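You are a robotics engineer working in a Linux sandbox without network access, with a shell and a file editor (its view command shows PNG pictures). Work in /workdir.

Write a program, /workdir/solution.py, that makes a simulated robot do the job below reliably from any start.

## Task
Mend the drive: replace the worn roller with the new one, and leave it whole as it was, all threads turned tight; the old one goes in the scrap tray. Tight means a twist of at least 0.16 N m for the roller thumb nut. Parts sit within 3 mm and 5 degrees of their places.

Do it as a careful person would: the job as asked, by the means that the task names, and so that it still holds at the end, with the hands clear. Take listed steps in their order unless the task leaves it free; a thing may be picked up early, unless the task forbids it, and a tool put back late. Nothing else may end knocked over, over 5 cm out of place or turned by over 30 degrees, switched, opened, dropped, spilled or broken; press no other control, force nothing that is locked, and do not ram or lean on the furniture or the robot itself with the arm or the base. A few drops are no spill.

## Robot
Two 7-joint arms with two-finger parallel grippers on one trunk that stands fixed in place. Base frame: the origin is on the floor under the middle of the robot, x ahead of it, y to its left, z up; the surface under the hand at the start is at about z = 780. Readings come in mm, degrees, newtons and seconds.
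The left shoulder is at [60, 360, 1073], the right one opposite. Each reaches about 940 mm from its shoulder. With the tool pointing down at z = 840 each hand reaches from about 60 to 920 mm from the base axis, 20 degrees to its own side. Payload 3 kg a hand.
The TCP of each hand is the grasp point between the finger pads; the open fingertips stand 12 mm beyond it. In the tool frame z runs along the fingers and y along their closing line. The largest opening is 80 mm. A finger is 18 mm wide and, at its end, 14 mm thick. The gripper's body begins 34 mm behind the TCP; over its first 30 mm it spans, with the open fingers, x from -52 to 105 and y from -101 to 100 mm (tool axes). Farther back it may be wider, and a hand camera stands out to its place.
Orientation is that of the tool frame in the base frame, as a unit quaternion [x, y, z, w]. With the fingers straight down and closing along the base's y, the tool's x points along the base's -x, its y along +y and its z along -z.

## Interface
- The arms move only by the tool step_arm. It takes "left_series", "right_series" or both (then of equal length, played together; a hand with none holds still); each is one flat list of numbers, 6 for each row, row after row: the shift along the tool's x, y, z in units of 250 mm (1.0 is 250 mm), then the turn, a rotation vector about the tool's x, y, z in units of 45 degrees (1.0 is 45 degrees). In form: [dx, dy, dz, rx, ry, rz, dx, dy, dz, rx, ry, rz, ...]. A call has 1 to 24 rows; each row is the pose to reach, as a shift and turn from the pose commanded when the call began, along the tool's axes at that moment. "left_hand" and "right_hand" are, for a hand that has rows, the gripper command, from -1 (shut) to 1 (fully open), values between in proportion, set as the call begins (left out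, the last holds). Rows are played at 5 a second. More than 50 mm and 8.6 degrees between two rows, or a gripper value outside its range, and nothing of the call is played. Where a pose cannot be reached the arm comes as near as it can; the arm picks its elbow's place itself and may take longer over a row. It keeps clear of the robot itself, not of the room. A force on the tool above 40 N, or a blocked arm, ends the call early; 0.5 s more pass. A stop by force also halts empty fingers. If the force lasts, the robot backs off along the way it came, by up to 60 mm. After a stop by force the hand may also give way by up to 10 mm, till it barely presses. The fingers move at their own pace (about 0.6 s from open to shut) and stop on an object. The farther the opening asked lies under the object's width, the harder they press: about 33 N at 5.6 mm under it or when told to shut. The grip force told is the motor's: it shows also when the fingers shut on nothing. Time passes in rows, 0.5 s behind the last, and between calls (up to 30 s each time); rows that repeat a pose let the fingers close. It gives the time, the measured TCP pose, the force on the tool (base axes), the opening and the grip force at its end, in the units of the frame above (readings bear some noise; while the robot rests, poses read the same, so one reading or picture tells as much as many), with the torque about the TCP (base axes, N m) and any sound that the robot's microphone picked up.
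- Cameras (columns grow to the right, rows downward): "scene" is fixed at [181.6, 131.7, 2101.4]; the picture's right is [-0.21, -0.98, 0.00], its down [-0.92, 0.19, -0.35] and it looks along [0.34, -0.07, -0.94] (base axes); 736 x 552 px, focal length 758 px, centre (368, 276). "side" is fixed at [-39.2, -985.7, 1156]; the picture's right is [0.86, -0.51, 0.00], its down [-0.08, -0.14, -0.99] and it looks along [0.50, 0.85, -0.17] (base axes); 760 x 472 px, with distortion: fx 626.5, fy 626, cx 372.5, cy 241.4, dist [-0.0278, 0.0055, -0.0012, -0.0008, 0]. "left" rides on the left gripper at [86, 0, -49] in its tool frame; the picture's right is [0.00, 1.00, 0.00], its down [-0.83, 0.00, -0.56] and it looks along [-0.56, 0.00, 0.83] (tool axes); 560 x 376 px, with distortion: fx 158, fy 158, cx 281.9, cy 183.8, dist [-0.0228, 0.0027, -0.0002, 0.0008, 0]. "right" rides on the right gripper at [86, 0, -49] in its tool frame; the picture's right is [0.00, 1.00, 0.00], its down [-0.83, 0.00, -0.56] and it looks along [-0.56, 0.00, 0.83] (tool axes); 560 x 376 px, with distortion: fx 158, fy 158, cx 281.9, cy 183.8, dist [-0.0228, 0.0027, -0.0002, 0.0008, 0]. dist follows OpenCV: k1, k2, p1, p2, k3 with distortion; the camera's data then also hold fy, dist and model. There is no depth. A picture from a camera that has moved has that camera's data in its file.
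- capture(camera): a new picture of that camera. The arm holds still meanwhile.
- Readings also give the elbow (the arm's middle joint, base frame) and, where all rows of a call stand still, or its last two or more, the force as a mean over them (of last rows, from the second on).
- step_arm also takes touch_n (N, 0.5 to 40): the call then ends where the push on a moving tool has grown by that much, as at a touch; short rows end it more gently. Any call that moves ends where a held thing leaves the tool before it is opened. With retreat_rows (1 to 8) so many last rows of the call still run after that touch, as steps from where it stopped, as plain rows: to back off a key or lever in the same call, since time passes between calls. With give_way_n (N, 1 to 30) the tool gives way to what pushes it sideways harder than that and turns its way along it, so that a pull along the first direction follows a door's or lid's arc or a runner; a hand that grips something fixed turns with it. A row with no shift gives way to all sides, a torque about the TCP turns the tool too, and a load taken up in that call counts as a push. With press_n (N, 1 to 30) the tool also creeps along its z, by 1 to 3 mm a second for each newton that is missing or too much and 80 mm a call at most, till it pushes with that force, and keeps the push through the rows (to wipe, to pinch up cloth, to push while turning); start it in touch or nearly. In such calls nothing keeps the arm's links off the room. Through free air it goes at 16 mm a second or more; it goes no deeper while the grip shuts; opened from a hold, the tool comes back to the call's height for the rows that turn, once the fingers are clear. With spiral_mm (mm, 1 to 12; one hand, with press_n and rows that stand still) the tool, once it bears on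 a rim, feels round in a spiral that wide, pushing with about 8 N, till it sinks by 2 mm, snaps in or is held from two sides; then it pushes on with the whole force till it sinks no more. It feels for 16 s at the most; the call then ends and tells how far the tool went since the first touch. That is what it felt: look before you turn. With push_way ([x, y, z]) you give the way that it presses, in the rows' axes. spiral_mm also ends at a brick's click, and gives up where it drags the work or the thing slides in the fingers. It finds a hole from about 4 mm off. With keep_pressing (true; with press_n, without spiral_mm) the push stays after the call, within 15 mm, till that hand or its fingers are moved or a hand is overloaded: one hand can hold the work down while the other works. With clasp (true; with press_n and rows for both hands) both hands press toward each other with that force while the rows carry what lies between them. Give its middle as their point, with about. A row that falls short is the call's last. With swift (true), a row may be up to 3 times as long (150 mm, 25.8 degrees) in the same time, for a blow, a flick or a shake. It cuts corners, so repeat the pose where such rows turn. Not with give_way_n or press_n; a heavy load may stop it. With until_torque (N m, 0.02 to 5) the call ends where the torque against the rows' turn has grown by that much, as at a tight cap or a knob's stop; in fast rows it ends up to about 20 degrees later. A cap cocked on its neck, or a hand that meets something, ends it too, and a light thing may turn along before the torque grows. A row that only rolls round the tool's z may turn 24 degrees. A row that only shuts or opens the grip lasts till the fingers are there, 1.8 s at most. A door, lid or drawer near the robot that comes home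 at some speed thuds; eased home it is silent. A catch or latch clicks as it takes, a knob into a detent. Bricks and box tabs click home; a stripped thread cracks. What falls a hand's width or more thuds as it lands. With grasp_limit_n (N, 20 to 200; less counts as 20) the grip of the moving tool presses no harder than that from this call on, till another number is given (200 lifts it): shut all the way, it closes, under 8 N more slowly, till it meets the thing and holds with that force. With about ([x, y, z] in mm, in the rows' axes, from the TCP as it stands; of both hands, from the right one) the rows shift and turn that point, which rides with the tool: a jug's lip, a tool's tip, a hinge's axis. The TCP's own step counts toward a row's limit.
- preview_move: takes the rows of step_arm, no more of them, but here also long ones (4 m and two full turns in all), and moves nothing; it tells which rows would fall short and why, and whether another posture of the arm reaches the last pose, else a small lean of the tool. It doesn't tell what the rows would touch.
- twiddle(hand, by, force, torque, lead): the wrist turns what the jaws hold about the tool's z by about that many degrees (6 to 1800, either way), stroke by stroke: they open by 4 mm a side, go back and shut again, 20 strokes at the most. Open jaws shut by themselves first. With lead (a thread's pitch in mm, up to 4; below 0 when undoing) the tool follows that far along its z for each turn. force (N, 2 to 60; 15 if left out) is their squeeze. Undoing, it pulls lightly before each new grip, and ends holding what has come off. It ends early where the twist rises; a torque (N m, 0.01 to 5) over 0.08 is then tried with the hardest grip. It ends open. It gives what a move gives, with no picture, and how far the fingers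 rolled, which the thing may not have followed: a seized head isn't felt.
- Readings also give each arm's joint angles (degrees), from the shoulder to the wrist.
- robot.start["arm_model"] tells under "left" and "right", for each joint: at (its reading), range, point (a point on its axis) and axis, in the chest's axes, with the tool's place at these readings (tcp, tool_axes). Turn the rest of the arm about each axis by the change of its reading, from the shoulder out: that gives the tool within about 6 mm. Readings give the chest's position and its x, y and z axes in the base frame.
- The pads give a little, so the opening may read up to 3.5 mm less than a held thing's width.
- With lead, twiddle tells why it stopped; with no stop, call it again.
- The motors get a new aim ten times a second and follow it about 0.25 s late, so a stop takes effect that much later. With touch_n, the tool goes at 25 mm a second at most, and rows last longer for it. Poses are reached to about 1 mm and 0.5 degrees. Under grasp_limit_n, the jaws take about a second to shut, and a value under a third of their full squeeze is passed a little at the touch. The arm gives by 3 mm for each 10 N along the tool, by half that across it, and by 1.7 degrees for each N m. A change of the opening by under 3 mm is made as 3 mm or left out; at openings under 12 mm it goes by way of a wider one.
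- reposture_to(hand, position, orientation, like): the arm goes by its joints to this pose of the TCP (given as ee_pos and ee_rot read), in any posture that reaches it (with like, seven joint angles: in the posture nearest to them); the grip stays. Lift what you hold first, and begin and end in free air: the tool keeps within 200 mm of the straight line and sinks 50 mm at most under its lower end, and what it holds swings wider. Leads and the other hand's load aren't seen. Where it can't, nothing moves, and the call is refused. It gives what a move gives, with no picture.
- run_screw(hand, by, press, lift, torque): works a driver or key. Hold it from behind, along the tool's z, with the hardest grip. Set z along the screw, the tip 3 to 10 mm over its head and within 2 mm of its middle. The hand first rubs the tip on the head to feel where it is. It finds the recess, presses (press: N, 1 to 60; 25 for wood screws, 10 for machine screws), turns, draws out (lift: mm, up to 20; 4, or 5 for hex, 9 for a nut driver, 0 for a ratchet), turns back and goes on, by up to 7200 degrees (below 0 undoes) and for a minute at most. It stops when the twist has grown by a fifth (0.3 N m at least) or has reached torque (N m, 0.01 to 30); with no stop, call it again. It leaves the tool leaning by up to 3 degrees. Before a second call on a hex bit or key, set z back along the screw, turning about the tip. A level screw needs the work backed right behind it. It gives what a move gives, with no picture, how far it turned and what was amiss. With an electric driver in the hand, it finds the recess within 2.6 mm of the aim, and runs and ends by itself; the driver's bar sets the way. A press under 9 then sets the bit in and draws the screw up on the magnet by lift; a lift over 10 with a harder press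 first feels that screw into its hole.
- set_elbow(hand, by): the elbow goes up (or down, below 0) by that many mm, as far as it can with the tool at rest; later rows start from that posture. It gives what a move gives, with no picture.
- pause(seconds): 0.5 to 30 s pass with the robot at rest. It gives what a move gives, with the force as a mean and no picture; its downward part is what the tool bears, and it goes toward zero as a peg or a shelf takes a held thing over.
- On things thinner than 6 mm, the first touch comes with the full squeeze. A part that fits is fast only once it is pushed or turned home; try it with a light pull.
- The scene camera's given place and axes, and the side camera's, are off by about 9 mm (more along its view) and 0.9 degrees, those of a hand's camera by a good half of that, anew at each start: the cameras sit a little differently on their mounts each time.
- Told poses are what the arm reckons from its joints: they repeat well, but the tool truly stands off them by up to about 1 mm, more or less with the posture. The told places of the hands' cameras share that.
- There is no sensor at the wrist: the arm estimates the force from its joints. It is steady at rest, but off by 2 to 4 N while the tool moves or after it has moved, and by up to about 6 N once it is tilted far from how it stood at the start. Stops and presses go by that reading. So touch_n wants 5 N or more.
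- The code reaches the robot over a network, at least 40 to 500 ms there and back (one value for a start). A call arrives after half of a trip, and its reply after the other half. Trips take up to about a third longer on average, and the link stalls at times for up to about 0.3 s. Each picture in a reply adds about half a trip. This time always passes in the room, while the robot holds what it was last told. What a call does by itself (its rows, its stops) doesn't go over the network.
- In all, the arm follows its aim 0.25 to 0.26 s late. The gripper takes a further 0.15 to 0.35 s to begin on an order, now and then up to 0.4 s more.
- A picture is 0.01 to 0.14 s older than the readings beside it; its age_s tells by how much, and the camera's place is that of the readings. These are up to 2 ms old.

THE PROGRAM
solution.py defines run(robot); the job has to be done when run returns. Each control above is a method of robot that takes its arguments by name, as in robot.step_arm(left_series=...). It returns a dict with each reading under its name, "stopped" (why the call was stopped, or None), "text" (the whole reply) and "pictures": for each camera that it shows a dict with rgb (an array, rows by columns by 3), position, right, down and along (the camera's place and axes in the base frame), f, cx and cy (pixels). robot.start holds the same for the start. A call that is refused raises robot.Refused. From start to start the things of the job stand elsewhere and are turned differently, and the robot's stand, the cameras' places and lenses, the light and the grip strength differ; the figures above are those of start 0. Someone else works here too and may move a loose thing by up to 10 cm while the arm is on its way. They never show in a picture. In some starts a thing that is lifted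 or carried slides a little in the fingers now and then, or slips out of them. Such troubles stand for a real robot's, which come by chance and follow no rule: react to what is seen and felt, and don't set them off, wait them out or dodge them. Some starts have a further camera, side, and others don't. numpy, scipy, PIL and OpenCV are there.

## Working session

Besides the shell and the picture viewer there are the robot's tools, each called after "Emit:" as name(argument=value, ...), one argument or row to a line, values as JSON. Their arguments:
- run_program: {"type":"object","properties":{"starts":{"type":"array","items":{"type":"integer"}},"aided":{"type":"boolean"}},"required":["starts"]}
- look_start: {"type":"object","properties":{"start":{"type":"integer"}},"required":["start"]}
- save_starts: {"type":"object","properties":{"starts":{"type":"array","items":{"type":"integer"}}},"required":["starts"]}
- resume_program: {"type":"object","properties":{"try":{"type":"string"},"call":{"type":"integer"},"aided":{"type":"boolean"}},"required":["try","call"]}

Start 0 reads:
time_s: 0.0
left_ee_pos: [613.7, 183.2, 1108.6]
left_ee_rot: [-0.001, 1.0, -0.001, 0.0]
left_force: [0.1, 0.0, 0.0]
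left_moment: [0.01, 0.02, -0.01]
left_grip_width: 80.0
left_grip_force: 0.1
left_joint angles: [12.2, 4.3, 5.6, 107.5, -0.4, 68.2, 18.1]
left_elbow: [162.0, 330.0, 1382.1]
right_ee_pos: [617.6, -261.5, 1100.2]
right_ee_rot: [0.0, 1.0, 0.0, 0.0]
right_force: [0.0, -0.1, -0.1]
right_moment: [0.04, 0.03, 0.01]
right_grip_width: 80.0
right_grip_force: 0.1
right_joint angles: [5.6, 2.0, 4.5, 111.7, -0.2, 66.3, 10.1]
right_elbow: [152.0, -344.1, 1386.1]
chest position: [0.0, 0.1, 1073.2]
chest axes: [[1.0, -0.0002, 0.0], [0.0002, 1.0, 0.0], [0.0, 0.0, 1.0]]
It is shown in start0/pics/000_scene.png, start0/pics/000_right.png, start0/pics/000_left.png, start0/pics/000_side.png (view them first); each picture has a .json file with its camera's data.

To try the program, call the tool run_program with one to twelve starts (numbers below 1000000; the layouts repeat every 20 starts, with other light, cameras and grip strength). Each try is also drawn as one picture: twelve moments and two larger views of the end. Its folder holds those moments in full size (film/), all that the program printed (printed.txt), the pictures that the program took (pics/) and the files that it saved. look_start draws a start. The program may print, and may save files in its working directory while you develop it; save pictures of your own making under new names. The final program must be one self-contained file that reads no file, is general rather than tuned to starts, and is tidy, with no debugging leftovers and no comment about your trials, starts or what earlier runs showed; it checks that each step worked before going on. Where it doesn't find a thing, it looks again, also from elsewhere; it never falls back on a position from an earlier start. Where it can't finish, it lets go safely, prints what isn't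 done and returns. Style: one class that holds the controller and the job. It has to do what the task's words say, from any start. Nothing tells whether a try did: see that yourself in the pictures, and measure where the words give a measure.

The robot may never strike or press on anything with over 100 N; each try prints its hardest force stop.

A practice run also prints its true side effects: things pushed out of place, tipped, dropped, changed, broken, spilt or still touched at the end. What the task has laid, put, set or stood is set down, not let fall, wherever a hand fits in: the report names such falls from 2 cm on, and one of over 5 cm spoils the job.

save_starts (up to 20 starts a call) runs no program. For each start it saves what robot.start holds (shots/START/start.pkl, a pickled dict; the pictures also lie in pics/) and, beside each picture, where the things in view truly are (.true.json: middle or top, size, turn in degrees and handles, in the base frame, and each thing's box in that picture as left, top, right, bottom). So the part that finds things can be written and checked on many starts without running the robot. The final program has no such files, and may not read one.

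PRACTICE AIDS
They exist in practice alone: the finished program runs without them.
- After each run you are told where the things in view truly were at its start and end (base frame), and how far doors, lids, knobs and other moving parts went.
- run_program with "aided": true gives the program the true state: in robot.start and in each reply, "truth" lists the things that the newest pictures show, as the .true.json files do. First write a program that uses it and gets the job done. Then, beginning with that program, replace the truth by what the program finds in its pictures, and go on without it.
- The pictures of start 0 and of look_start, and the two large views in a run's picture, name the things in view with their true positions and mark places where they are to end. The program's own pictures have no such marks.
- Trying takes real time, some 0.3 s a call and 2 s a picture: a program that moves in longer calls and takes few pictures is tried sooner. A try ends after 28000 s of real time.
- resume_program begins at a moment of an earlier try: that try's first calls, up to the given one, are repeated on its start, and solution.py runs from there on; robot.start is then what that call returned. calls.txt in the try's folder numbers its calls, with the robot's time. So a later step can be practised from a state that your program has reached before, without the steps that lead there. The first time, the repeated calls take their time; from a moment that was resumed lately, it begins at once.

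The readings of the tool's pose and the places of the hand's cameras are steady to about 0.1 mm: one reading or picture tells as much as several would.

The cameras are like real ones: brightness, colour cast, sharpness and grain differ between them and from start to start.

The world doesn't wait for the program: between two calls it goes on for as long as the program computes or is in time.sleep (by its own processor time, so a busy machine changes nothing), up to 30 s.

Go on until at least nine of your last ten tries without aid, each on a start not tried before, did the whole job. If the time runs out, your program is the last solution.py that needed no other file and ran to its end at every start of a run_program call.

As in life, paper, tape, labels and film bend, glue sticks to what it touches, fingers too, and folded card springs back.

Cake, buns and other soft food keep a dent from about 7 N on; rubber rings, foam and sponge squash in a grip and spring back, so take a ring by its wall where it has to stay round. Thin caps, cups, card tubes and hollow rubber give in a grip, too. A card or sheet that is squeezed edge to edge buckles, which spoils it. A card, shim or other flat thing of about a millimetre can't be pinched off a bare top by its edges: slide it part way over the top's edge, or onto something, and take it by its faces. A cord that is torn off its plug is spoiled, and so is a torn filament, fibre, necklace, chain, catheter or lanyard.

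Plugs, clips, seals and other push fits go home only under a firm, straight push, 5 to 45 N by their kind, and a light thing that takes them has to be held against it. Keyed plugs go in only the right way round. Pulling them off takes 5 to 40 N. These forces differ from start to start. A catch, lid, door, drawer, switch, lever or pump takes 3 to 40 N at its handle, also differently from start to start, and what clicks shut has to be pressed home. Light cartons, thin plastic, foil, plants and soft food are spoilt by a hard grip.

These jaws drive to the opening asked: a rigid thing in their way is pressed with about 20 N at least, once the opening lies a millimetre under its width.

```bash
cd /workdir; ls -laR . | head -50; cat start0/pics/*.json; nproc; python3 -V
```

```text
.:
total 16
drwxr-xr-x  4 agent agent 4096 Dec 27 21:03 .
drwxr-xr-x 22 root  root  4096 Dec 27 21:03 ..
drwxr-xr-x  2 agent agent 4096 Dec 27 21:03 pics
drwxr-xr-x  3 agent agent 4096 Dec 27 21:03 start0

./pics:
total 8
drwxr-xr-x 2 agent agent 4096 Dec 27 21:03 .
drwxr-xr-x 4 agent agent 4096 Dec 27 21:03 ..

./start0:
total 12
drwxr-xr-x 3 agent agent 4096 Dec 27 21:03 .
drwxr-xr-x 4 agent agent 4096 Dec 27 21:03 ..
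drwxr-xr-x 2 agent agent 4096 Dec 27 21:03 pics

./start0/pics:
total 1700
drwxr-xr-x 2 agent agent   4096 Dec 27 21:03 .
drwxr-xr-x 3 agent agent   4096 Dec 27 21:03 ..
-rw-r--r-- 1 agent agent    274 Jan  1  1970 000_left.json
-rw-r--r-- 1 agent agent 294030 Jan  1  1970 000_left.png
-rw-r--r-- 1 agent agent    275 Jan  1  1970 000_right.json
-rw-r--r-- 1 agent agent 335439 Jan  1  1970 000_right.png
-rw-r--r-- 1 agent agent    194 Jan  1  1970 000_scene.json
-rw-r--r-- 1 agent agent 552085 Jan  1  1970 000_scene.png
-rw-r--r-- 1 agent agent    277 Jan  1  1970 000_side.json
-rw-r--r-- 1 agent agent 530652 Jan  1  1970 000_side.png
{"position": [527.6, 182.7, 1156.7], "right": [-0.0018, 1.0, -0.0014], "down": [0.8269, 0.0022, 0.5625], "along": [0.5625, -0.0001, -0.8269], "f": 158.0, "cx": 281.9, "cy": 183.8, "fy": 158.0, "dist": [-0.0228, 0.0027, -0.0002, 0.0008, 0], "model": "radial", "age_s": 0.104}{"position": [531.6, -261.4, 1149.5], "right": [-0.0005, 1.0, -0.0005], "down": [0.8265, 0.0008, 0.5629], "along": [0.5629, -0.0001, -0.8265], "f": 158.0, "cx": 281.9, "cy": 183.8, "fy": 158.0, "dist": [-0.0228, 0.0027, -0.0002, 0.0008, 0], "model": "radial", "age_s": 0.109}{"position": [181.6, 131.7, 2101.4], "right": [-0.207, -0.9783, 0.0], "down": [-0.9167, 0.194, -0.3494], "along": [0.3418, -0.0723, -0.937], "f": 758.3, "cx": 368.0, "cy": 276.0, "age_s": 0.108}{"position": [-39.2, -985.7, 1156.0], "right": [0.8604, -0.5096, 0.0], "down": [-0.0844, -0.1425, -0.9862], "along": [0.5025, 0.8485, -0.1657], "f": 626.5, "cx": 372.5, "cy": 241.4, "fy": 626.0, "dist": [-0.0278, 0.0055, -0.0012, -0.0008, 0], "model": "radial", "age_s": 0.116}2
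Python 3.13.15
```

View /workdir/start0/pics/000_scene.png

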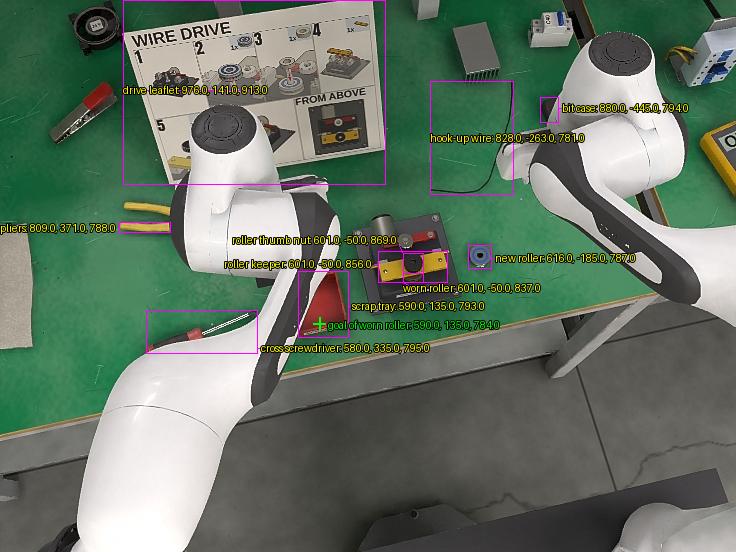

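View /workdir/start0/pics/000_right.png

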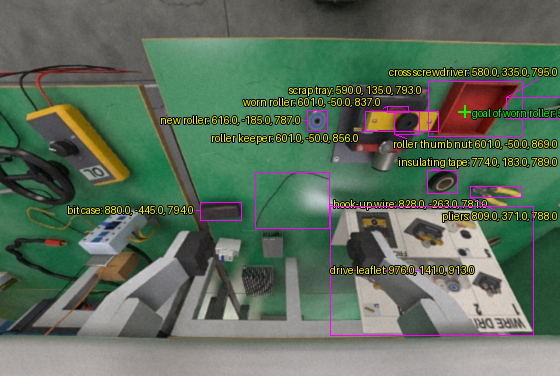

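View /workdir/start0/pics/000_left.png

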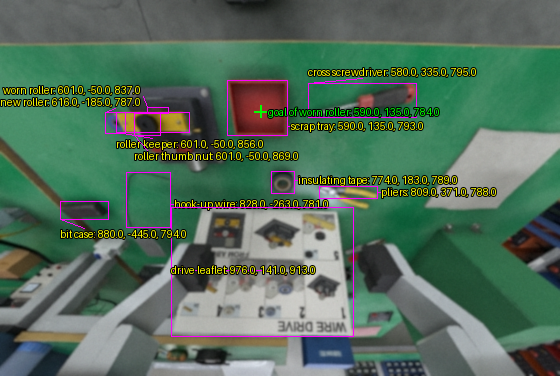

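View /workdir/start0/pics/000_side.png

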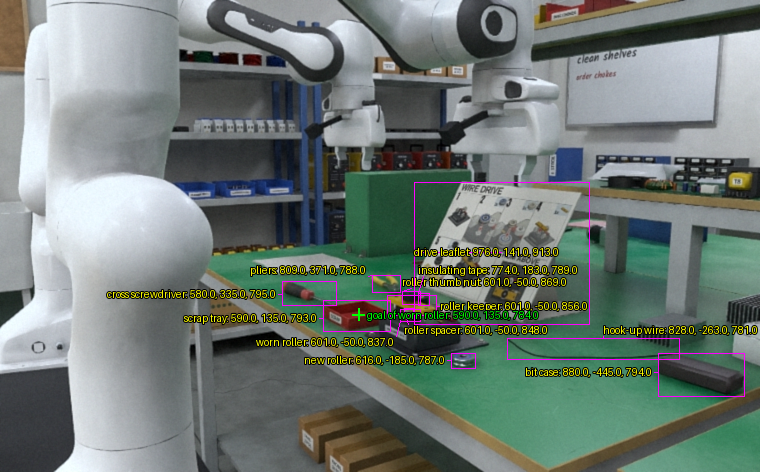

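Emit:
save_starts(
  starts=[0,1,2,3,4,5,6,7,8,9,10,11,12,13,14,15,16,17,18,19],
)

```text
shots/0: start.pkl, pics/000_scene.true.json, pics/000_right.true.json, pics/000_left.true.json, pics/000_side.true.json
shots/1: start.pkl, pics/000_scene.true.json, pics/000_right.true.json, pics/000_left.true.json, pics/000_side.true.json
shots/2: start.pkl, pics/000_scene.true.json, pics/000_right.true.json, pics/000_left.true.json, pics/000_side.true.json
shots/3: start.pkl, pics/000_scene.true.json, pics/000_right.true.json, pics/000_left.true.json, pics/000_side.true.json
shots/4: start.pkl, pics/000_scene.true.json, pics/000_right.true.json, pics/000_left.true.json, pics/000_side.true.json
shots/5: start.pkl, pics/000_scene.true.json, pics/000_right.true.json, pics/000_left.true.json, pics/000_side.true.json
shots/6: start.pkl, pics/000_scene.true.json, pics/000_right.true.json, pics/000_left.true.json, pics/000_side.true.json
shots/7: start.pkl, pics/000_scene.true.json, pics/000_right.true.json, pics/000_left.true.json, pics/000_side.true.json
shots/8: start.pkl, pics/000_scene.true.json, pics/000_right.true.json, pics/000_left.true.json, pics/000_side.true.json
shots/9: start.pkl, pics/000_scene.true.json, pics/000_right.true.json, pics/000_left.true.json, pics/000_side.true.json
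shots/10: start.pkl, pics/000_scene.true.json, pics/000_right.true.json, pics/000_left.true.json, pics/000_side.true.json
shots/11: start.pkl, pics/000_scene.true.json, pics/000_right.true.json, pics/000_left.true.json, pics/000_side.true.json
shots/12: start.pkl, pics/000_scene.true.json, pics/000_right.true.json, pics/000_left.true.json, pics/000_side.true.json
shots/13: start.pkl, pics/000_scene.true.json, pics/000_right.true.json, pics/000_left.true.json, pics/000_side.true.json
shots/14: start.pkl, pics/000_scene.true.json, pics/000_right.true.json, pics/000_left.true.json, pics/000_side.true.json
shots/15: start.pkl, pics/000_scene.true.json, pics/000_right.true.json, pics/000_left.true.json, pics/000_side.true.json
shots/16: start.pkl, pics/000_scene.true.json, pics/000_right.true.json, pics/000_left.true.json, pics/000_side.true.json
shots/17: start.pkl, pics/000_scene.true.json, pics/000_right.true.json, pics/000_left.true.json, pics/000_side.true.json
shots/18: start.pkl, pics/000_scene.true.json, pics/000_right.true.json, pics/000_left.true.json, pics/000_side.true.json
shots/19: start.pkl, pics/000_scene.true.json, pics/000_right.true.json, pics/000_left.true.json, pics/000_side.true.json
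```

```bash
cd /workdir; ls shots/0 shots/0/pics; cat shots/0/pics/000_scene.true.json; echo; cat shots/0/pics/000_side.true.json; echo; python3 -c "
import pickle
d=pickle.load(open('shots/0/start.pkl','rb'))
for k,v in d.items():
    if k=='pictures':
        for c,p in v.items(): print(c,{a:(b.shape if a=='rgb' else b) for a,b in p.items()})
    else: print(k,repr(v))
"
```

```text
shots/0:
pics
start.pkl

shots/0/pics:
000_left.json
000_left.png
000_left.true.json
000_right.json
000_right.png
000_right.true.json
000_scene.json
000_scene.png
000_scene.true.json
000_side.json
000_side.png
000_side.true.json
{"time_s": 0.0, "things": [{"name": "new roller", "centre": [616.0, -185.0, 787.0], "size": [40.0, 40.0, 14.0], "yaw": 161.0, "tilt": 0, "foot_top_z": [780.0, 794.0], "box": [468, 245, 491, 268]}, {"name": "roller spacer", "centre": [601.0, -50.0, 848.0], "size": [24.0, 24.0, 8.0], "yaw": -90.0, "tilt": 0, "foot_top_z": [844.0, 852.0]}, {"name": "roller keeper", "centre": [601.0, -50.0, 856.0], "size": [116.0, 30.0, 8.0], "yaw": -90.0, "tilt": 0, "foot_top_z": [852.0, 860.0], "box": [378, 251, 447, 282]}, {"name": "roller thumb nut", "centre": [601.0, -50.0, 869.0], "size": [32.0, 32.0, 17.0], "yaw": -90.0, "tilt": 0, "foot_top_z": [860.0, 877.0], "box": [403, 253, 423, 273]}, {"name": "worn roller", "centre": [601.0, -50.0, 837.0], "size": [40.0, 40.0, 14.0], "yaw": -90.0, "tilt": 0, "foot_top_z": [830.0, 844.0], "box": [403, 273, 423, 282]}, {"name": "scrap tray", "top": [590.0, 135.0, 784.0], "size": [100.0, 90.0], "yaw": -90.0}, {"name": "scrap tray", "centre": [590.0, 135.0, 793.0], "size": [110.0, 100.0, 26.0], "yaw": -90.0, "tilt": 0, "foot_top_z": [780.0, 806.0], "box": [298, 271, 348, 337]}, {"name": "insulating tape", "centre": [774.0, 183.0, 789.0], "size":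 [62.0, 62.0, 19.0], "yaw": -111.0, "tilt": 0, "foot_top_z": [780.0, 799.0]}, {"name": "cross screwdriver", "centre": [580.0, 335.0, 795.0], "size": [204.0, 34.0, 31.0], "yaw": -77.0, "tilt": 0, "foot_top_z": [780.0, 811.0], "handles": [[567.0, 390.0, 795.0]], "box": [146, 310, 257, 353]}, {"name": "hook-up wire", "centre": [828.0, -263.0, 781.0], "corners": [[970.0, -350.0, 781.0], [770.0, -130.0, 781.0], [749.0, -206.0, 781.0], [970.0, -350.0, 781.0]], "top_z": 781.0, "box": [430, 81, 513, 194]}, {"name": "pliers", "centre": [809.0, 371.0, 788.0], "size": [173.0, 40.0, 16.0], "yaw": -108.0, "tilt": 1, "foot_top_z": [778.0, 797.0], "handles": [[829.0, 407.0, 787.0]], "box": [119, 222, 170, 232]}, {"name": "drive leaflet", "centre": [976.0, 141.0, 913.0], "size": [420.0, 193.0, 265.0], "yaw": -92.0, "tilt": 0, "foot_top_z": [780.0, 1045.0], "box": [123, 0, 385, 184]}, {"name": "bit case", "centre": [880.0, -445.0, 794.0], "size": [115.0, 50.0, 28.0], "yaw": -85.0, "tilt": 0, "foot_top_z": [780.0, 808.0], "box": [540, 97, 558, 122]}]}
{"time_s": 0.0, "things": [{"name": "new roller", "centre": [616.0, -185.0, 787.0], "size": [40.0, 40.0, 14.0], "yaw": 161.0, "tilt": 0, "foot_top_z": [780.0, 794.0], "box": [451, 353, 475, 368]}, {"name": "roller spacer", "centre": [601.0, -50.0, 848.0], "size": [24.0, 24.0, 8.0], "yaw": -90.0, "tilt": 0, "foot_top_z": [844.0, 852.0], "box": [404, 308, 413, 313]}, {"name": "roller keeper", "centre": [601.0, -50.0, 856.0], "size": [116.0, 30.0, 8.0], "yaw": -90.0, "tilt": 0, "foot_top_z": [852.0, 860.0], "box": [387, 295, 436, 315]}, {"name": "roller thumb nut", "centre": [601.0, -50.0, 869.0], "size": [32.0, 32.0, 17.0], "yaw": -90.0, "tilt": 0, "foot_top_z": [860.0, 877.0], "box": [402, 291, 420, 304]}, {"name": "worn roller", "centre": [601.0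, -50.0, 837.0], "size": [40.0, 40.0, 14.0], "yaw": -90.0, "tilt": 0, "foot_top_z": [830.0, 844.0], "box": [400, 309, 420, 321]}, {"name": "scrap tray", "top": [590.0, 135.0, 784.0], "size": [100.0, 90.0], "yaw": -90.0}, {"name": "scrap tray", "centre": [590.0, 135.0, 793.0], "size": [110.0, 100.0, 26.0], "yaw": -90.0, "tilt": 0, "foot_top_z": [780.0, 806.0], "box": [323, 300, 390, 331]}, {"name": "insulating tape", "centre": [774.0, 183.0, 789.0], "size": [62.0, 62.0, 19.0], "yaw": -111.0, "tilt": 0, "foot_top_z": [780.0, 799.0], "box": [418, 293, 429, 305]}, {"name": "cross screwdriver", "centre": [580.0, 335.0, 795.0], "size": [204.0, 34.0, 31.0], "yaw": -77.0, "tilt": 0, "foot_top_z": [780.0, 811.0], "handles": [[567.0, 390.0, 795.0]], "box": [282, 281, 336, 305]}, {"name": "hook-up wire", "centre": [828.0, -263.0, 781.0], "corners": [[970.0, -350.0, 781.0], [770.0, -130.0, 781.0], [749.0, -206.0, 781.0], [970.0, -350.0, 781.0]], "top_z": 781.0, "box": [507, 338, 679, 359]}, {"name": "pliers", "centre": [809.0, 371.0, 788.0], "size": [173.0, 40.0, 16.0], "yaw": -108.0, "tilt": 1, "foot_top_z": [778.0, 797.0], "handles": [[829.0, 407.0, 787.0]], "box": [372, 275, 400, 292]}, {"name": "drive leaflet", "centre": [976.0, 141.0, 913.0], "size": [420.0, 193.0, 265.0], "yaw": -92.0, "tilt": 0, "foot_top_z": [780.0, 1045.0], "box": [414, 182, 589, 324]}, {"name": "bit case", "centre": [880.0, -445.0, 794.0], "size": [115.0, 50.0, 28.0], "yaw": -85.0, "tilt": 0, "foot_top_z": [780.0, 808.0], "box": [658, 353, 744, 396]}]}
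stopped None
text 'time_s: 0.0\nleft_ee_pos: [613.7, 183.2, 1108.6]\nleft_ee_rot: [-0.001, 1.0, -0.001, 0.0]\nleft_force: [0.1, 0.0, 0.0]\nleft_moment: [0.01, 0.02, -0.01]\nleft_grip_width: 80.0\nleft_grip_force: 0.1\nleft_joint angles: [12.2, 4.3, 5.6, 107.5, -0.4, 68.2, 18.1]\nleft_elbow: [162.0, 330.0, 1382.1]\nright_ee_pos: [617.6, -261.5, 1100.2]\nright_ee_rot: [0.0, 1.0, 0.0, 0.0]\nright_force: [0.0, -0.1, -0.1]\nright_moment: [0.04, 0.03, 0.01]\nright_grip_width: 80.0\nright_grip_force: 0.1\nright_joint angles: [5.6, 2.0, 4.5, 111.7, -0.2, 66.3, 10.1]\nright_elbow: [152.0, -344.1, 1386.1]\nchest position: [0.0, 0.1, 1073.2]\nchest axes: [[1.0, -0.0002, 0.0], [0.0002, 1.0, 0.0], [0.0, 0.0, 1.0]]'
time_s 0.0
left_ee_pos [613.7, 183.2, 1108.6]
left_ee_rot [-0.001, 1.0, -0.001, 0.0]
left_force [0.1, 0.0, 0.0]
left_moment [0.01, 0.02, -0.01]
left_grip_width 80.0
left_grip_force 0.1
left_joint angles [12.2, 4.3, 5.6, 107.5, -0.4, 68.2, 18.1]
left_elbow [162.0, 330.0, 1382.1]
right_ee_pos [617.6, -261.5, 1100.2]
right_ee_rot [0.0, 1.0, 0.0, 0.0]
right_force [0.0, -0.1, -0.1]
right_moment [0.04, 0.03, 0.01]
right_grip_width 80.0
right_grip_force 0.1
right_joint angles [5.6, 2.0, 4.5, 111.7, -0.2, 66.3, 10.1]
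right_elbow [152.0, -344.1, 1386.1]
chest position [0.0, 0.1, 1073.2]
chest axes [[1.0, -0.0002, 0.0], [0.0002, 1.0, 0.0], [0.0, 0.0, 1.0]]
scene {'position': array([ 181.6,  131.7, 2101.4]), 'right': array([-0.207 , -0.9783,  0.    ]), 'down': array([-0.9167,  0.194 , -0.3494]), 'along': array([ 0.3418, -0.0723, -0.937 ]), 'f': 758.3, 'cx': 368.0, 'cy': 276.0, 'age_s': 0.108, 'rgb': (552, 736, 3)}
right {'position': array([ 531.6, -261.4, 1149.5]), 'right': array([-5.e-04,  1.e+00, -5.e-04]), 'down': array([8.265e-01, 8.000e-04, 5.629e-01]), 'along': array([ 5.629e-01, -1.000e-04, -8.265e-01]), 'f': 158.0, 'cx': 281.9, 'cy': 183.8, 'fy': 158.0, 'dist': array([-0.0228,  0.0027, -0.0002,  0.0008,  0.    ]), 'model': 'radial', 'age_s': 0.109, 'rgb': (376, 560, 3)}
left {'position': array([ 527.6,  182.7, 1156.7]), 'right': array([-0.0018,  1.    , -0.0014]), 'down': array([0.8269, 0.0022, 0.5625]), 'along': array([ 5.625e-01, -1.000e-04, -8.269e-01]), 'f': 158.0, 'cx': 281.9, 'cy': 183.8, 'fy': 158.0, 'dist': array([-0.0228,  0.0027, -0.0002,  0.0008,  0.    ]), 'model': 'radial', 'age_s': 0.104, 'rgb': (376, 560, 3)}
side {'position': array([ -39.2, -985.7, 1156. ]), 'right': array([ 0.8604, -0.5096,  0.    ]), 'down': array([-0.0844, -0.1425, -0.9862]), 'along': array([ 0.5025,  0.8485, -0.1657]), 'f': 626.5, 'cx': 372.5, 'cy': 241.4, 'fy': 626.0, 'dist': array([-0.0278,  0.0055, -0.0012, -0.0008,  0.    ]), 'model': 'radial', 'age_s': 0.116, 'rgb': (472, 760, 3)}
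arm_model {'left': {'at': [12.22, 4.34, 5.62, 107.52, -0.39, 68.18, 18.08], 'range': [[-164.0, 164.0], [-99.0, 99.0], [-164.0, 164.0], [6.0, 174.0], [-164.0, 164.0], [-33.0, 179.0], [-209.0, 119.0]], 'point': [[60.0, 360.0, 0.0], [60.0, 360.0, 0.0], [83.4, 354.9, 315.1], [161.7, 329.7, 308.9], [530.1, 210.7, 242.6], [530.1, 210.7, 242.6], [613.7, 183.4, 135.5]], 'axis': [[0.0, 0.0, -1.0], [0.2117, 0.9773, 0.0], [-0.074, 0.016, -0.9971], [0.3062, 0.9519, -0.0074], [-0.8828, 0.2868, 0.3721], [0.3086, 0.9512, -0.0012], [0.0008, 0.001, 1.0]], 'slides': [False, False, False, False, False, False, False], 'tcp': [613.6, 183.3, 35.5], 'tool_axes': [[-1.0, -0.0018, 0.0008], [-0.0018, 1.0, -0.001], [-0.0008, -0.001, -1.0]]}, 'right': {'at': [5.61, 2.01, 4.48, 111.67, -0.19, 66.33, 10.14], 'range': [[-164.0, 164.0], [-99.0, 99.0], [-164.0, 164.0], [6.0, 174.0], [-164.0, 164.0], [-33.0, 179.0], [-209.0, 119.0]], 'point': [[60.0, -360.0, 0.0], [60.0, -360.0, 0.0], [71.0, -358.9, 315.8], [152.2, -344.5, 312.9], [531.0, -276.8, 234.3], [531.0, -276.8, 234.3], [617.6, -261.3, 127.3]], 'axis': [[0.0, 0.0, 1.0], [-0.0977, 0.9952, 0.0], [0.0349, 0.0034, 0.9994], [-0.1752, 0.9845, 0.0027], [0.9015, 0.1615, -0.4015], [-0.1765, 0.9843, -0.0003], [0.0, -0.0003, -1.0]], 'slides': [False, False, False, False, False, False, False], 'tcp': [617.6, -261.4, 27.3], 'tool_axes': [[-1.0, -0.0004, 0.0], [-0.0004, 1.0, -0.0003], [0.0, -0.0003, -1.0]]}}
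```

```bash
cd /workdir; cat > tr.py <<'E'
import json,glob,pickle
def truth(s):
    d={}
    for f in sorted(glob.glob(f'shots/{s}/pics/*.true.json')):
        for t in json.load(open(f))['things']:
            if 'centre' in t: d.setdefault(t['name'],t)
    return d
if __name__=='__main__':
  for s in range(20):
    d=truth(s); st=pickle.load(open(f'shots/{s}/start.pkl','rb'))
    print('==',s,st['left_ee_pos'],st['right_ee_pos'],st['left_ee_rot'],st['right_ee_rot'],st['chest position'],list(st['pictures']), st['pictures']['left']['f'],st['pictures']['left']['rgb'].shape,st['pictures']['scene']['position'])
    for n,t in d.items():
        if 'roller' in n or 'tray' in n or 'leaflet' in n: print('   ',n,t['centre'],t.get('size'),t.get('yaw'),t.get('tilt'),t.get('foot_top_z'))
    print('    other',[(n,t['centre'][:2]) for n,t in d.items() if not( 'roller' in n or 'tray' in n or 'leaflet' in n)])
E
python3 tr.py
```

```text
== 0 [613.7, 183.2, 1108.6] [617.6, -261.5, 1100.2] [-0.001, 1.0, -0.001, 0.0] [0.0, 1.0, 0.0, 0.0] [0.0, 0.1, 1073.2] ['scene', 'right', 'left', 'side'] 158.0 (376, 560, 3) [ 181.6  131.7 2101.4]
    new roller [616.0, -185.0, 787.0] [40.0, 40.0, 14.0] 161.0 0 [780.0, 794.0]
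    roller spacer [601.0, -50.0, 848.0] [24.0, 24.0, 8.0] -90.0 0 [844.0, 852.0]
    roller keeper [601.0, -50.0, 856.0] [116.0, 30.0, 8.0] -90.0 0 [852.0, 860.0]
    roller thumb nut [601.0, -50.0, 869.0] [32.0, 32.0, 17.0] -90.0 0 [860.0, 877.0]
    worn roller [601.0, -50.0, 837.0] [40.0, 40.0, 14.0] -90.0 0 [830.0, 844.0]
    scrap tray [590.0, 135.0, 793.0] [110.0, 100.0, 26.0] -90.0 0 [780.0, 806.0]
    drive leaflet [976.0, 141.0, 913.0] [420.0, 193.0, 265.0] -92.0 0 [780.0, 1045.0]
    other [('insulating tape', [774.0, 183.0]), ('cross screwdriver', [580.0, 335.0]), ('hook-up wire', [828.0, -263.0]), ('pliers', [809.0, 371.0]), ('bit case', [880.0, -445.0])]
== 1 [554.4, 213.8, 1154.3] [582.9, -363.0, 1154.4] [0.0, 1.0, 0.0, 0.0] [0.0, 1.0, 0.0, 0.0] [-0.0, 0.0, 1072.9] ['scene', 'right', 'left', 'side'] 158.0 (376, 560, 3) [ 396.9   -7.5 1721.8]
    new roller [645.0, -229.0, 787.0] [40.0, 40.0, 14.0] 134.0 0 [780.0, 794.0]
    roller spacer [701.0, -50.0, 848.0] [24.0, 24.0, 8.0] -90.0 0 [844.0, 852.0]
    roller keeper [701.0, -50.0, 856.0] [116.0, 30.0, 8.0] -90.0 0 [852.0, 860.0]
    roller thumb nut [701.0, -50.0, 869.0] [32.0, 32.0, 17.0] -90.0 0 [860.0, 877.0]
    worn roller [701.0, -50.0, 837.0] [40.0, 40.0, 14.0] -90.0 0 [830.0, 844.0]
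    scrap tray [690.0, 135.0, 793.0] [110.0, 100.0, 26.0] -90.0 0 [780.0, 806.0]
    other [('cross screwdriver', [680.0, 335.0])]
== 2 [530.4, 113.9, 1097.8] [471.8, -300.0, 1080.2] [0.0, 1.0, 0.0, 0.001] [0.002, 1.0, 0.001, -0.001] [0.1, 0.1, 1072.9] ['scene', 'right', 'left', 'side'] 158.0 (376, 560, 3) [ 294.   -58.1 1705.9]
    new roller [655.0, -232.0, 787.0] [40.0, 40.0, 14.0] -54.0 0 [780.0, 794.0]
    roller keeper [601.0, -100.0, 856.0] [116.0, 30.0, 8.0] -90.0 0 [852.0, 860.0]
    roller thumb nut [601.0, -100.0, 869.0] [32.0, 32.0, 17.0] -90.0 0 [860.0, 877.0]
    worn roller [601.0, -100.0, 837.0] [40.0, 40.0, 14.0] -90.0 0 [830.0, 844.0]
    scrap tray [590.0, 85.0, 793.0] [110.0, 100.0, 26.0] -90.0 0 [780.0, 806.0]
    other [('cross screwdriver', [580.0, 285.0]), ('insulating tape', [774.0, 133.0])]
== 3 [621.9, 275.1, 1151.0] [607.7, -275.1, 1121.4] [0.0, 1.0, 0.0, 0.0] [0.0, 1.0, 0.0, 0.001] [-0.1, -0.1, 1073.1] ['scene', 'right', 'left', 'side'] 158.0 (376, 560, 3) [ 459.    51.7 1775.3]
    new roller [603.0, 22.0, 787.0] [40.0, 40.0, 14.0] 98.0 0 [780.0, 794.0]
    roller spacer [701.0, 0.0, 848.0] [24.0, 24.0, 8.0] -90.0 0 [844.0, 852.0]
    roller keeper [701.0, 0.0, 856.0] [116.0, 30.0, 8.0] -90.0 0 [852.0, 860.0]
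    roller thumb nut [701.0, 0.0, 869.0] [32.0, 32.0, 17.0] -90.0 0 [860.0, 877.0]
    worn roller [701.0, 0.0, 837.0] [40.0, 40.0, 14.0] -90.0 0 [830.0, 844.0]
    scrap tray [690.0, 185.0, 793.0] [110.0, 100.0, 26.0] -90.0 0 [780.0, 806.0]
    other [('cross screwdriver', [680.0, 385.0]), ('insulating tape', [874.0, 233.0])]
== 4 [552.5, 207.2, 1129.5] [579.3, -255.0, 1162.2] [0.0, 1.0, 0.0, 0.0] [0.001, 1.0, 0.0, 0.0] [0.1, 0.1, 1073.0] ['scene', 'right', 'left', 'side'] 158.0 (376, 560, 3) [ 476.6   61.8 1753.5]
    new roller [674.0, -209.0, 787.0] [40.0, 40.0, 14.0] 169.0 0 [780.0, 794.0]
    roller spacer [701.0, 0.0, 848.0] [24.0, 24.0, 8.0] -90.0 0 [844.0, 852.0]
    roller keeper [701.0, 0.0, 856.0] [116.0, 30.0, 8.0] -90.0 0 [852.0, 860.0]
    roller thumb nut [701.0, 0.0, 869.0] [32.0, 32.0, 17.0] -90.0 0 [860.0, 877.0]
    worn roller [701.0, 0.0, 837.0] [40.0, 40.0, 14.0] -90.0 0 [830.0, 844.0]
    scrap tray [690.0, 185.0, 793.0] [110.0, 100.0, 26.0] -90.0 0 [780.0, 806.0]
    other [('cross screwdriver', [680.0, 385.0])]
== 5 [553.4, 167.7, 1163.0] [503.7, -202.5, 1068.5] [0.0, 1.0, 0.0, 0.001] [-0.001, 1.0, -0.001, 0.0] [0.0, 0.1, 1073.0] ['scene', 'right', 'left', 'side'] 158.0 (376, 560, 3) [ 472.8  -79.7 1771. ]
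    new roller [743.0, -226.0, 787.0] [40.0, 40.0, 14.0] 114.0 0 [780.0, 794.0]
    roller keeper [701.0, -50.0, 856.0] [116.0, 30.0, 8.0] -90.0 0 [852.0, 860.0]
    roller thumb nut [701.0, -50.0, 869.0] [32.0, 32.0, 17.0] -90.0 0 [860.0, 877.0]
    worn roller [701.0, -50.0, 837.0] [40.0, 40.0, 14.0] -90.0 0 [830.0, 844.0]
    scrap tray [690.0, 135.0, 793.0] [110.0, 100.0, 26.0] -90.0 0 [780.0, 806.0]
    other [('cross screwdriver', [680.0, 335.0])]
== 6 [611.5, 201.8, 1143.4] [621.2, -315.2, 1085.0] [0.0, 1.0, 0.0, -0.001] [0.0, 1.0, 0.0, -0.001] [-0.2, -0.1, 1073.1] ['scene', 'right', 'left', 'side'] 158.0 (376, 560, 3) [ 483.   -32.5 1767. ]
    new roller [632.0, -283.0, 787.0] [40.0, 40.0, 14.0] 70.0 0 [780.0, 794.0]
    roller keeper [601.0, -100.0, 856.0] [116.0, 30.0, 8.0] -90.0 0 [852.0, 860.0]
    roller thumb nut [601.0, -100.0, 869.0] [32.0, 32.0, 17.0] -90.0 0 [860.0, 877.0]
    worn roller [601.0, -100.0, 837.0] [40.0, 40.0, 14.0] -90.0 0 [830.0, 844.0]
    scrap tray [590.0, 85.0, 793.0] [110.0, 100.0, 26.0] -90.0 0 [780.0, 806.0]
    other [('cross screwdriver', [580.0, 285.0]), ('hook-up wire', [828.0, -313.0]), ('insulating tape', [774.0, 133.0]), ('pliers', [809.0, 321.0]), ('bit case', [880.0, -495.0])]
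== 7 [528.9, 204.4, 1086.7] [603.9, -208.6, 1072.8] [0.0, 1.0, 0.0, 0.0] [0.0, 1.0, 0.0, 0.0] [0.1, -0.2, 1073.0] ['scene', 'right', 'left', 'side'] 158.0 (376, 560, 3) [ 407.5   35.2 1798.5]
    new roller [649.0, -177.0, 787.0] [40.0, 40.0, 14.0] -122.0 0 [780.0, 794.0]
    roller spacer [701.0, 50.0, 848.0] [24.0, 24.0, 8.0] -90.0 0 [844.0, 852.0]
    roller keeper [701.0, 50.0, 856.0] [116.0, 30.0, 8.0] -90.0 0 [852.0, 860.0]
    roller thumb nut [701.0, 50.0, 869.0] [32.0, 32.0, 17.0] -90.0 0 [860.0, 877.0]
    worn roller [701.0, 50.0, 837.0] [40.0, 40.0, 14.0] -90.0 0 [830.0, 844.0]
    scrap tray [690.0, 235.0, 793.0] [110.0, 100.0, 26.0] -90.0 0 [780.0, 806.0]
    other [('cross screwdriver', [680.0, 435.0]), ('hook-up wire', [928.0, -164.0])]
== 8 [546.2, 294.9, 1130.1] [521.4, -240.9, 1164.1] [0.0, 1.0, 0.0, -0.001] [0.0, 1.0, 0.0, 0.0] [-0.0, -0.1, 1073.0] ['scene', 'right', 'left', 'side'] 158.0 (376, 560, 3) [ 425.6   68.6 1812.6]
    new roller [645.0, -218.0, 787.0] [40.0, 40.0, 14.0] 15.0 0 [780.0, 794.0]
    roller spacer [601.0, 50.0, 848.0] [24.0, 24.0, 8.0] -90.0 0 [844.0, 852.0]
    roller keeper [601.0, 50.0, 856.0] [116.0, 30.0, 8.0] -90.0 0 [852.0, 860.0]
    roller thumb nut [601.0, 50.0, 869.0] [32.0, 32.0, 17.0] -90.0 0 [860.0, 877.0]
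    worn roller [601.0, 50.0, 837.0] [40.0, 40.0, 14.0] -90.0 0 [830.0, 844.0]
    scrap tray [590.0, 235.0, 793.0] [110.0, 100.0, 26.0] -90.0 0 [780.0, 806.0]
    other [('cross screwdriver', [580.0, 435.0]), ('insulating tape', [774.0, 283.0])]
== 9 [522.3, 244.4, 1061.8] [486.7, -162.7, 1106.8] [0.0, 1.0, 0.0, 0.002] [0.0, 1.0, 0.0, -0.001] [-0.1, -0.1, 1073.1] ['scene', 'right', 'left', 'side'] 158.0 (376, 560, 3) [ 490.9  132.4 1723.6]
    new roller [769.0, -193.0, 787.0] [40.0, 40.0, 14.0] -35.0 0 [780.0, 794.0]
    roller keeper [751.0, 0.0, 856.0] [116.0, 30.0, 8.0] -90.0 0 [852.0, 860.0]
    roller thumb nut [751.0, 0.0, 869.0] [32.0, 32.0, 17.0] -90.0 0 [860.0, 877.0]
    worn roller [751.0, 0.0, 837.0] [40.0, 40.0, 14.0] -90.0 0 [830.0, 844.0]
    scrap tray [740.0, 185.0, 793.0] [110.0, 100.0, 26.0] -90.0 0 [780.0, 806.0]
    other [('cross screwdriver', [730.0, 385.0])]
== 10 [523.1, 414.4, 1101.4] [662.6, -89.4, 1115.9] [0.0, 1.0, 0.0, 0.0] [0.0, 1.0, 0.0, 0.0] [-0.1, -0.1, 1073.0] ['scene', 'right', 'left', 'side'] 158.0 (376, 560, 3) [ 315.6  101.7 1749.8]
    new roller [490.0, -44.0, 787.0] [40.0, 40.0, 14.0] 36.0 0 [780.0, 794.0]
    roller keeper [551.0, 100.0, 856.0] [116.0, 30.0, 8.0] -90.0 0 [852.0, 860.0]
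    roller thumb nut [551.0, 100.0, 869.0] [32.0, 32.0, 17.0] -90.0 0 [860.0, 877.0]
    worn roller [551.0, 100.0, 837.0] [40.0, 40.0, 14.0] -90.0 0 [830.0, 844.0]
    scrap tray [540.0, 285.0, 793.0] [110.0, 100.0, 26.0] -90.0 0 [780.0, 806.0]
    drive leaflet [908.0, 160.0, 913.0] [420.0, 193.0, 265.0] -95.0 0 [780.0, 1045.0]
    other [('cross screwdriver', [530.0, 485.0]), ('hook-up wire', [778.0, -113.0]), ('insulating tape', [723.0, 333.0]), ('pliers', [759.0, 521.0]), ('bit case', [830.0, -295.0])]
== 11 [606.4, 222.0, 1090.3] [567.6, -342.2, 1089.3] [0.0, 1.0, 0.0, -0.001] [0.0, 1.0, 0.0, 0.0] [0.0, 0.1, 1073.0] ['scene', 'right', 'left', 'side'] 158.0 (376, 560, 3) [ 516.    63.6 1820.8]
    new roller [677.0, -278.0, 787.0] [40.0, 40.0, 14.0] -114.0 0 [780.0, 794.0]
    roller keeper [601.0, -50.0, 856.0] [116.0, 30.0, 8.0] -90.0 0 [852.0, 860.0]
    roller thumb nut [601.0, -50.0, 869.0] [32.0, 32.0, 17.0] -90.0 0 [860.0, 877.0]
    worn roller [601.0, -50.0, 837.0] [40.0, 40.0, 14.0] -90.0 0 [830.0, 844.0]
    scrap tray [590.0, 135.0, 793.0] [110.0, 100.0, 26.0] -90.0 0 [780.0, 806.0]
    other [('cross screwdriver', [580.0, 335.0]), ('insulating tape', [773.0, 183.0]), ('pliers', [809.0, 371.0]), ('hook-up wire', [828.0, -263.0]), ('bit case', [880.0, -445.0])]
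== 12 [510.0, 194.2, 1095.1] [651.7, -236.5, 1060.6] [0.0, 1.0, 0.001, -0.001] [0.0, 1.0, 0.0, 0.0] [-0.2, -0.0, 1072.9] ['scene', 'right', 'left', 'side'] 158.0 (376, 560, 3) [ 381.8   70.3 1789.3]
    new roller [584.0, -25.0, 790.0] [40.0, 40.0, 14.0] 90.0 10 [780.0, 801.0]
    roller spacer [651.0, -50.0, 848.0] [24.0, 24.0, 8.0] -90.0 0 [844.0, 852.0]
    roller keeper [651.0, -50.0, 856.0] [116.0, 30.0, 8.0] -90.0 0 [852.0, 860.0]
    roller thumb nut [651.0, -50.0, 869.0] [32.0, 32.0, 17.0] -90.0 0 [860.0, 877.0]
    worn roller [651.0, -50.0, 837.0] [40.0, 40.0, 14.0] -90.0 0 [830.0, 844.0]
    scrap tray [640.0, 135.0, 793.0] [110.0, 100.0, 26.0] -90.0 0 [780.0, 806.0]
    other [('cross screwdriver', [630.0, 335.0]), ('hook-up wire', [878.0, -263.0]), ('insulating tape', [824.0, 183.0]), ('bit case', [930.0, -445.0])]
== 13 [489.8, 200.7, 1058.8] [620.2, -304.3, 1152.6] [0.0, 1.0, 0.0, 0.0] [0.002, 1.0, 0.001, -0.001] [-0.1, 0.2, 1073.1] ['scene', 'right', 'left', 'side'] 158.0 (376, 560, 3) [ 410.  -136.4 1836. ]
    new roller [644.0, -149.0, 787.0] [40.0, 40.0, 14.0] -93.0 0 [780.0, 794.0]
    roller keeper [551.0, 0.0, 856.0] [116.0, 30.0, 8.0] -90.0 0 [852.0, 860.0]
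    roller thumb nut [551.0, 0.0, 869.0] [32.0, 32.0, 17.0] -90.0 0 [860.0, 877.0]
    worn roller [551.0, 0.0, 837.0] [40.0, 40.0, 14.0] -90.0 0 [830.0, 844.0]
    scrap tray [540.0, 185.0, 793.0] [110.0, 100.0, 26.0] -90.0 0 [780.0, 806.0]
    other [('cross screwdriver', [530.0, 385.0]), ('insulating tape', [724.0, 233.0]), ('hook-up wire', [778.0, -213.0]), ('bit case', [830.0, -395.0]), ('pliers', [759.0, 421.0])]
== 14 [616.8, 226.5, 1057.9] [493.4, -297.0, 1144.7] [0.001, 1.0, 0.0, 0.0] [0.0, 1.0, 0.0, 0.0] [-0.1, -0.0, 1073.2] ['scene', 'right', 'left', 'side'] 158.0 (376, 560, 3) [ 159.6  118.  2037.8]
    new roller [663.0, -218.0, 787.0] [40.0, 40.0, 14.0] -40.0 0 [780.0, 794.0]
    roller spacer [601.0, -50.0, 848.0] [24.0, 24.0, 8.0] -90.0 0 [844.0, 852.0]
    roller keeper [601.0, -50.0, 856.0] [116.0, 30.0, 8.0] -90.0 0 [852.0, 860.0]
    roller thumb nut [601.0, -50.0, 869.0] [32.0, 32.0, 17.0] -90.0 0 [860.0, 877.0]
    worn roller [601.0, -50.0, 837.0] [40.0, 40.0, 14.0] -90.0 0 [830.0, 844.0]
    scrap tray [590.0, 135.0, 793.0] [110.0, 100.0, 26.0] -90.0 0 [780.0, 806.0]
    drive leaflet [958.0, 28.0, 913.0] [420.0, 193.0, 265.0] -90.0 0 [780.0, 1045.0]
    other [('cross screwdriver', [580.0, 335.0]), ('insulating tape', [773.0, 183.0]), ('pliers', [809.0, 371.0])]
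== 15 [597.5, 218.3, 1087.1] [530.0, -210.1, 1157.2] [0.0, 1.0, 0.0, 0.0] [0.001, 1.0, 0.0, 0.001] [0.1, 0.0, 1073.1] ['scene', 'right', 'left', 'side'] 158.0 (376, 560, 3) [ 431.2  -48.5 1790. ]
    new roller [633.0, -140.0, 787.0] [40.0, 40.0, 14.0] 56.0 0 [780.0, 794.0]
    roller keeper [651.0, 0.0, 856.0] [116.0, 30.0, 8.0] -90.0 0 [852.0, 860.0]
    roller thumb nut [651.0, 0.0, 869.0] [32.0, 32.0, 17.0] -90.0 0 [860.0, 877.0]
    worn roller [651.0, 0.0, 837.0] [40.0, 40.0, 14.0] -90.0 0 [830.0, 844.0]
    scrap tray [640.0, 185.0, 793.0] [110.0, 100.0, 26.0] -90.0 0 [780.0, 806.0]
    other [('cross screwdriver', [630.0, 385.0]), ('insulating tape', [824.0, 233.0]), ('pliers', [859.0, 421.0])]
== 16 [502.9, 284.2, 1118.9] [651.0, -163.1, 1165.6] [-0.001, 1.0, 0.0, 0.0] [0.0, 1.0, 0.0, 0.0] [0.0, 0.1, 1073.2] ['scene', 'right', 'left', 'side'] 158.0 (376, 560, 3) [ 330.9 -570.2 1382.9]
    new roller [662.0, -70.0, 787.0] [40.0, 40.0, 14.0] -78.0 0 [780.0, 794.0]
    roller spacer [601.0, 100.0, 848.0] [24.0, 24.0, 8.0] -90.0 0 [844.0, 852.0]
    roller keeper [601.0, 100.0, 856.0] [116.0, 30.0, 8.0] -90.0 0 [852.0, 860.0]
    roller thumb nut [601.0, 100.0, 869.0] [32.0, 32.0, 17.0] -90.0 0 [860.0, 877.0]
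    worn roller [601.0, 100.0, 837.0] [40.0, 40.0, 14.0] -90.0 0 [830.0, 844.0]
    scrap tray [590.0, 285.0, 793.0] [110.0, 100.0, 26.0] -90.0 0 [780.0, 806.0]
    other [('cross screwdriver', [580.0, 485.0]), ('hook-up wire', [828.0, -113.0]), ('insulating tape', [774.0, 333.0])]
== 17 [535.8, 241.0, 1127.4] [569.0, -311.0, 1150.3] [0.0, 1.0, 0.0, 0.0] [0.0, 1.0, 0.0, 0.0] [0.0, 0.1, 1073.2] ['scene', 'right', 'left', 'side'] 158.0 (376, 560, 3) [ 480.7 -104.7 1765.3]
    new roller [808.0, -235.0, 787.0] [40.0, 40.0, 14.0] -79.0 0 [780.0, 794.0]
    roller keeper [701.0, -50.0, 856.0] [116.0, 30.0, 8.0] -90.0 0 [852.0, 860.0]
    roller thumb nut [701.0, -50.0, 869.0] [32.0, 32.0, 17.0] -90.0 0 [860.0, 877.0]
    worn roller [701.0, -50.0, 837.0] [40.0, 40.0, 14.0] -90.0 0 [830.0, 844.0]
    scrap tray [690.0, 135.0, 793.0] [110.0, 100.0, 26.0] -90.0 0 [780.0, 806.0]
    other [('cross screwdriver', [680.0, 335.0])]
== 18 [491.7, 149.9, 1068.1] [540.6, -209.1, 1097.7] [0.0, 1.0, 0.0, 0.0] [-0.001, 1.0, 0.0, 0.0] [0.0, 0.1, 1073.1] ['scene', 'right', 'left', 'side'] 158.0 (376, 560, 3) [ 445.1   39.9 1724.3]
    new roller [703.0, -197.0, 787.0] [40.0, 40.0, 14.0] 83.0 0 [780.0, 794.0]
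    roller keeper [751.0, -50.0, 856.0] [116.0, 30.0, 8.0] -90.0 0 [852.0, 860.0]
    roller thumb nut [751.0, -50.0, 869.0] [32.0, 32.0, 17.0] -90.0 0 [860.0, 877.0]
    worn roller [751.0, -50.0, 837.0] [40.0, 40.0, 14.0] -90.0 0 [830.0, 844.0]
    scrap tray [740.0, 135.0, 793.0] [110.0, 100.0, 26.0] -90.0 0 [780.0, 806.0]
    other [('cross screwdriver', [730.0, 335.0])]
== 19 [584.7, 193.0, 1134.9] [502.9, -297.2, 1141.2] [0.0, 1.0, 0.0, 0.0] [0.0, 1.0, 0.0, 0.0] [-0.0, 0.2, 1073.0] ['scene', 'right', 'left', 'side'] 158.0 (376, 560, 3) [ 402.8  -28.  1730.3]
    new roller [719.0, -332.0, 787.0] [40.0, 40.0, 14.0] 152.0 0 [780.0, 794.0]
    roller spacer [701.0, -50.0, 848.0] [24.0, 24.0, 8.0] -90.0 0 [844.0, 852.0]
    roller keeper [701.0, -50.0, 856.0] [116.0, 30.0, 8.0] -90.0 0 [852.0, 860.0]
    roller thumb nut [701.0, -50.0, 869.0] [32.0, 32.0, 17.0] -90.0 0 [860.0, 877.0]
    worn roller [701.0, -50.0, 837.0] [40.0, 40.0, 14.0] -90.0 0 [830.0, 844.0]
    scrap tray [690.0, 135.0, 793.0] [110.0, 100.0, 26.0] -90.0 0 [780.0, 806.0]
    other [('cross screwdriver', [680.0, 335.0])]
```

```bash
cd /workdir; mkdir -p v; python3 -c "
import pickle,numpy as np,cv2
from PIL import Image
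for k in range(0,20,4):
    ims=[]
    for s in range(k,k+4):
        st=pickle.load(open(f'shots/{s}/start.pkl','rb'))
        im=st['pictures']['scene']['rgb']; print(im.shape)
        ims.append(cv2.resize(im,(736,552)))
    Image.fromarray(np.vstack([np.hstack(ims[:2]),np.hstack(ims[2:])])).save(f'v/sc{k}.png')
"
```

```text
(552, 736, 3)
(552, 736, 3)
(552, 736, 3)
(552, 736, 3)
(552, 736, 3)
(552, 736, 3)
(552, 736, 3)
(552, 736, 3)
(552, 736, 3)
(552, 736, 3)
(552, 736, 3)
(552, 736, 3)
(552, 736, 3)
(552, 736, 3)
(552, 736, 3)
(552, 736, 3)
(552, 736, 3)
(552, 736, 3)
(552, 736, 3)
(552, 736, 3)
```

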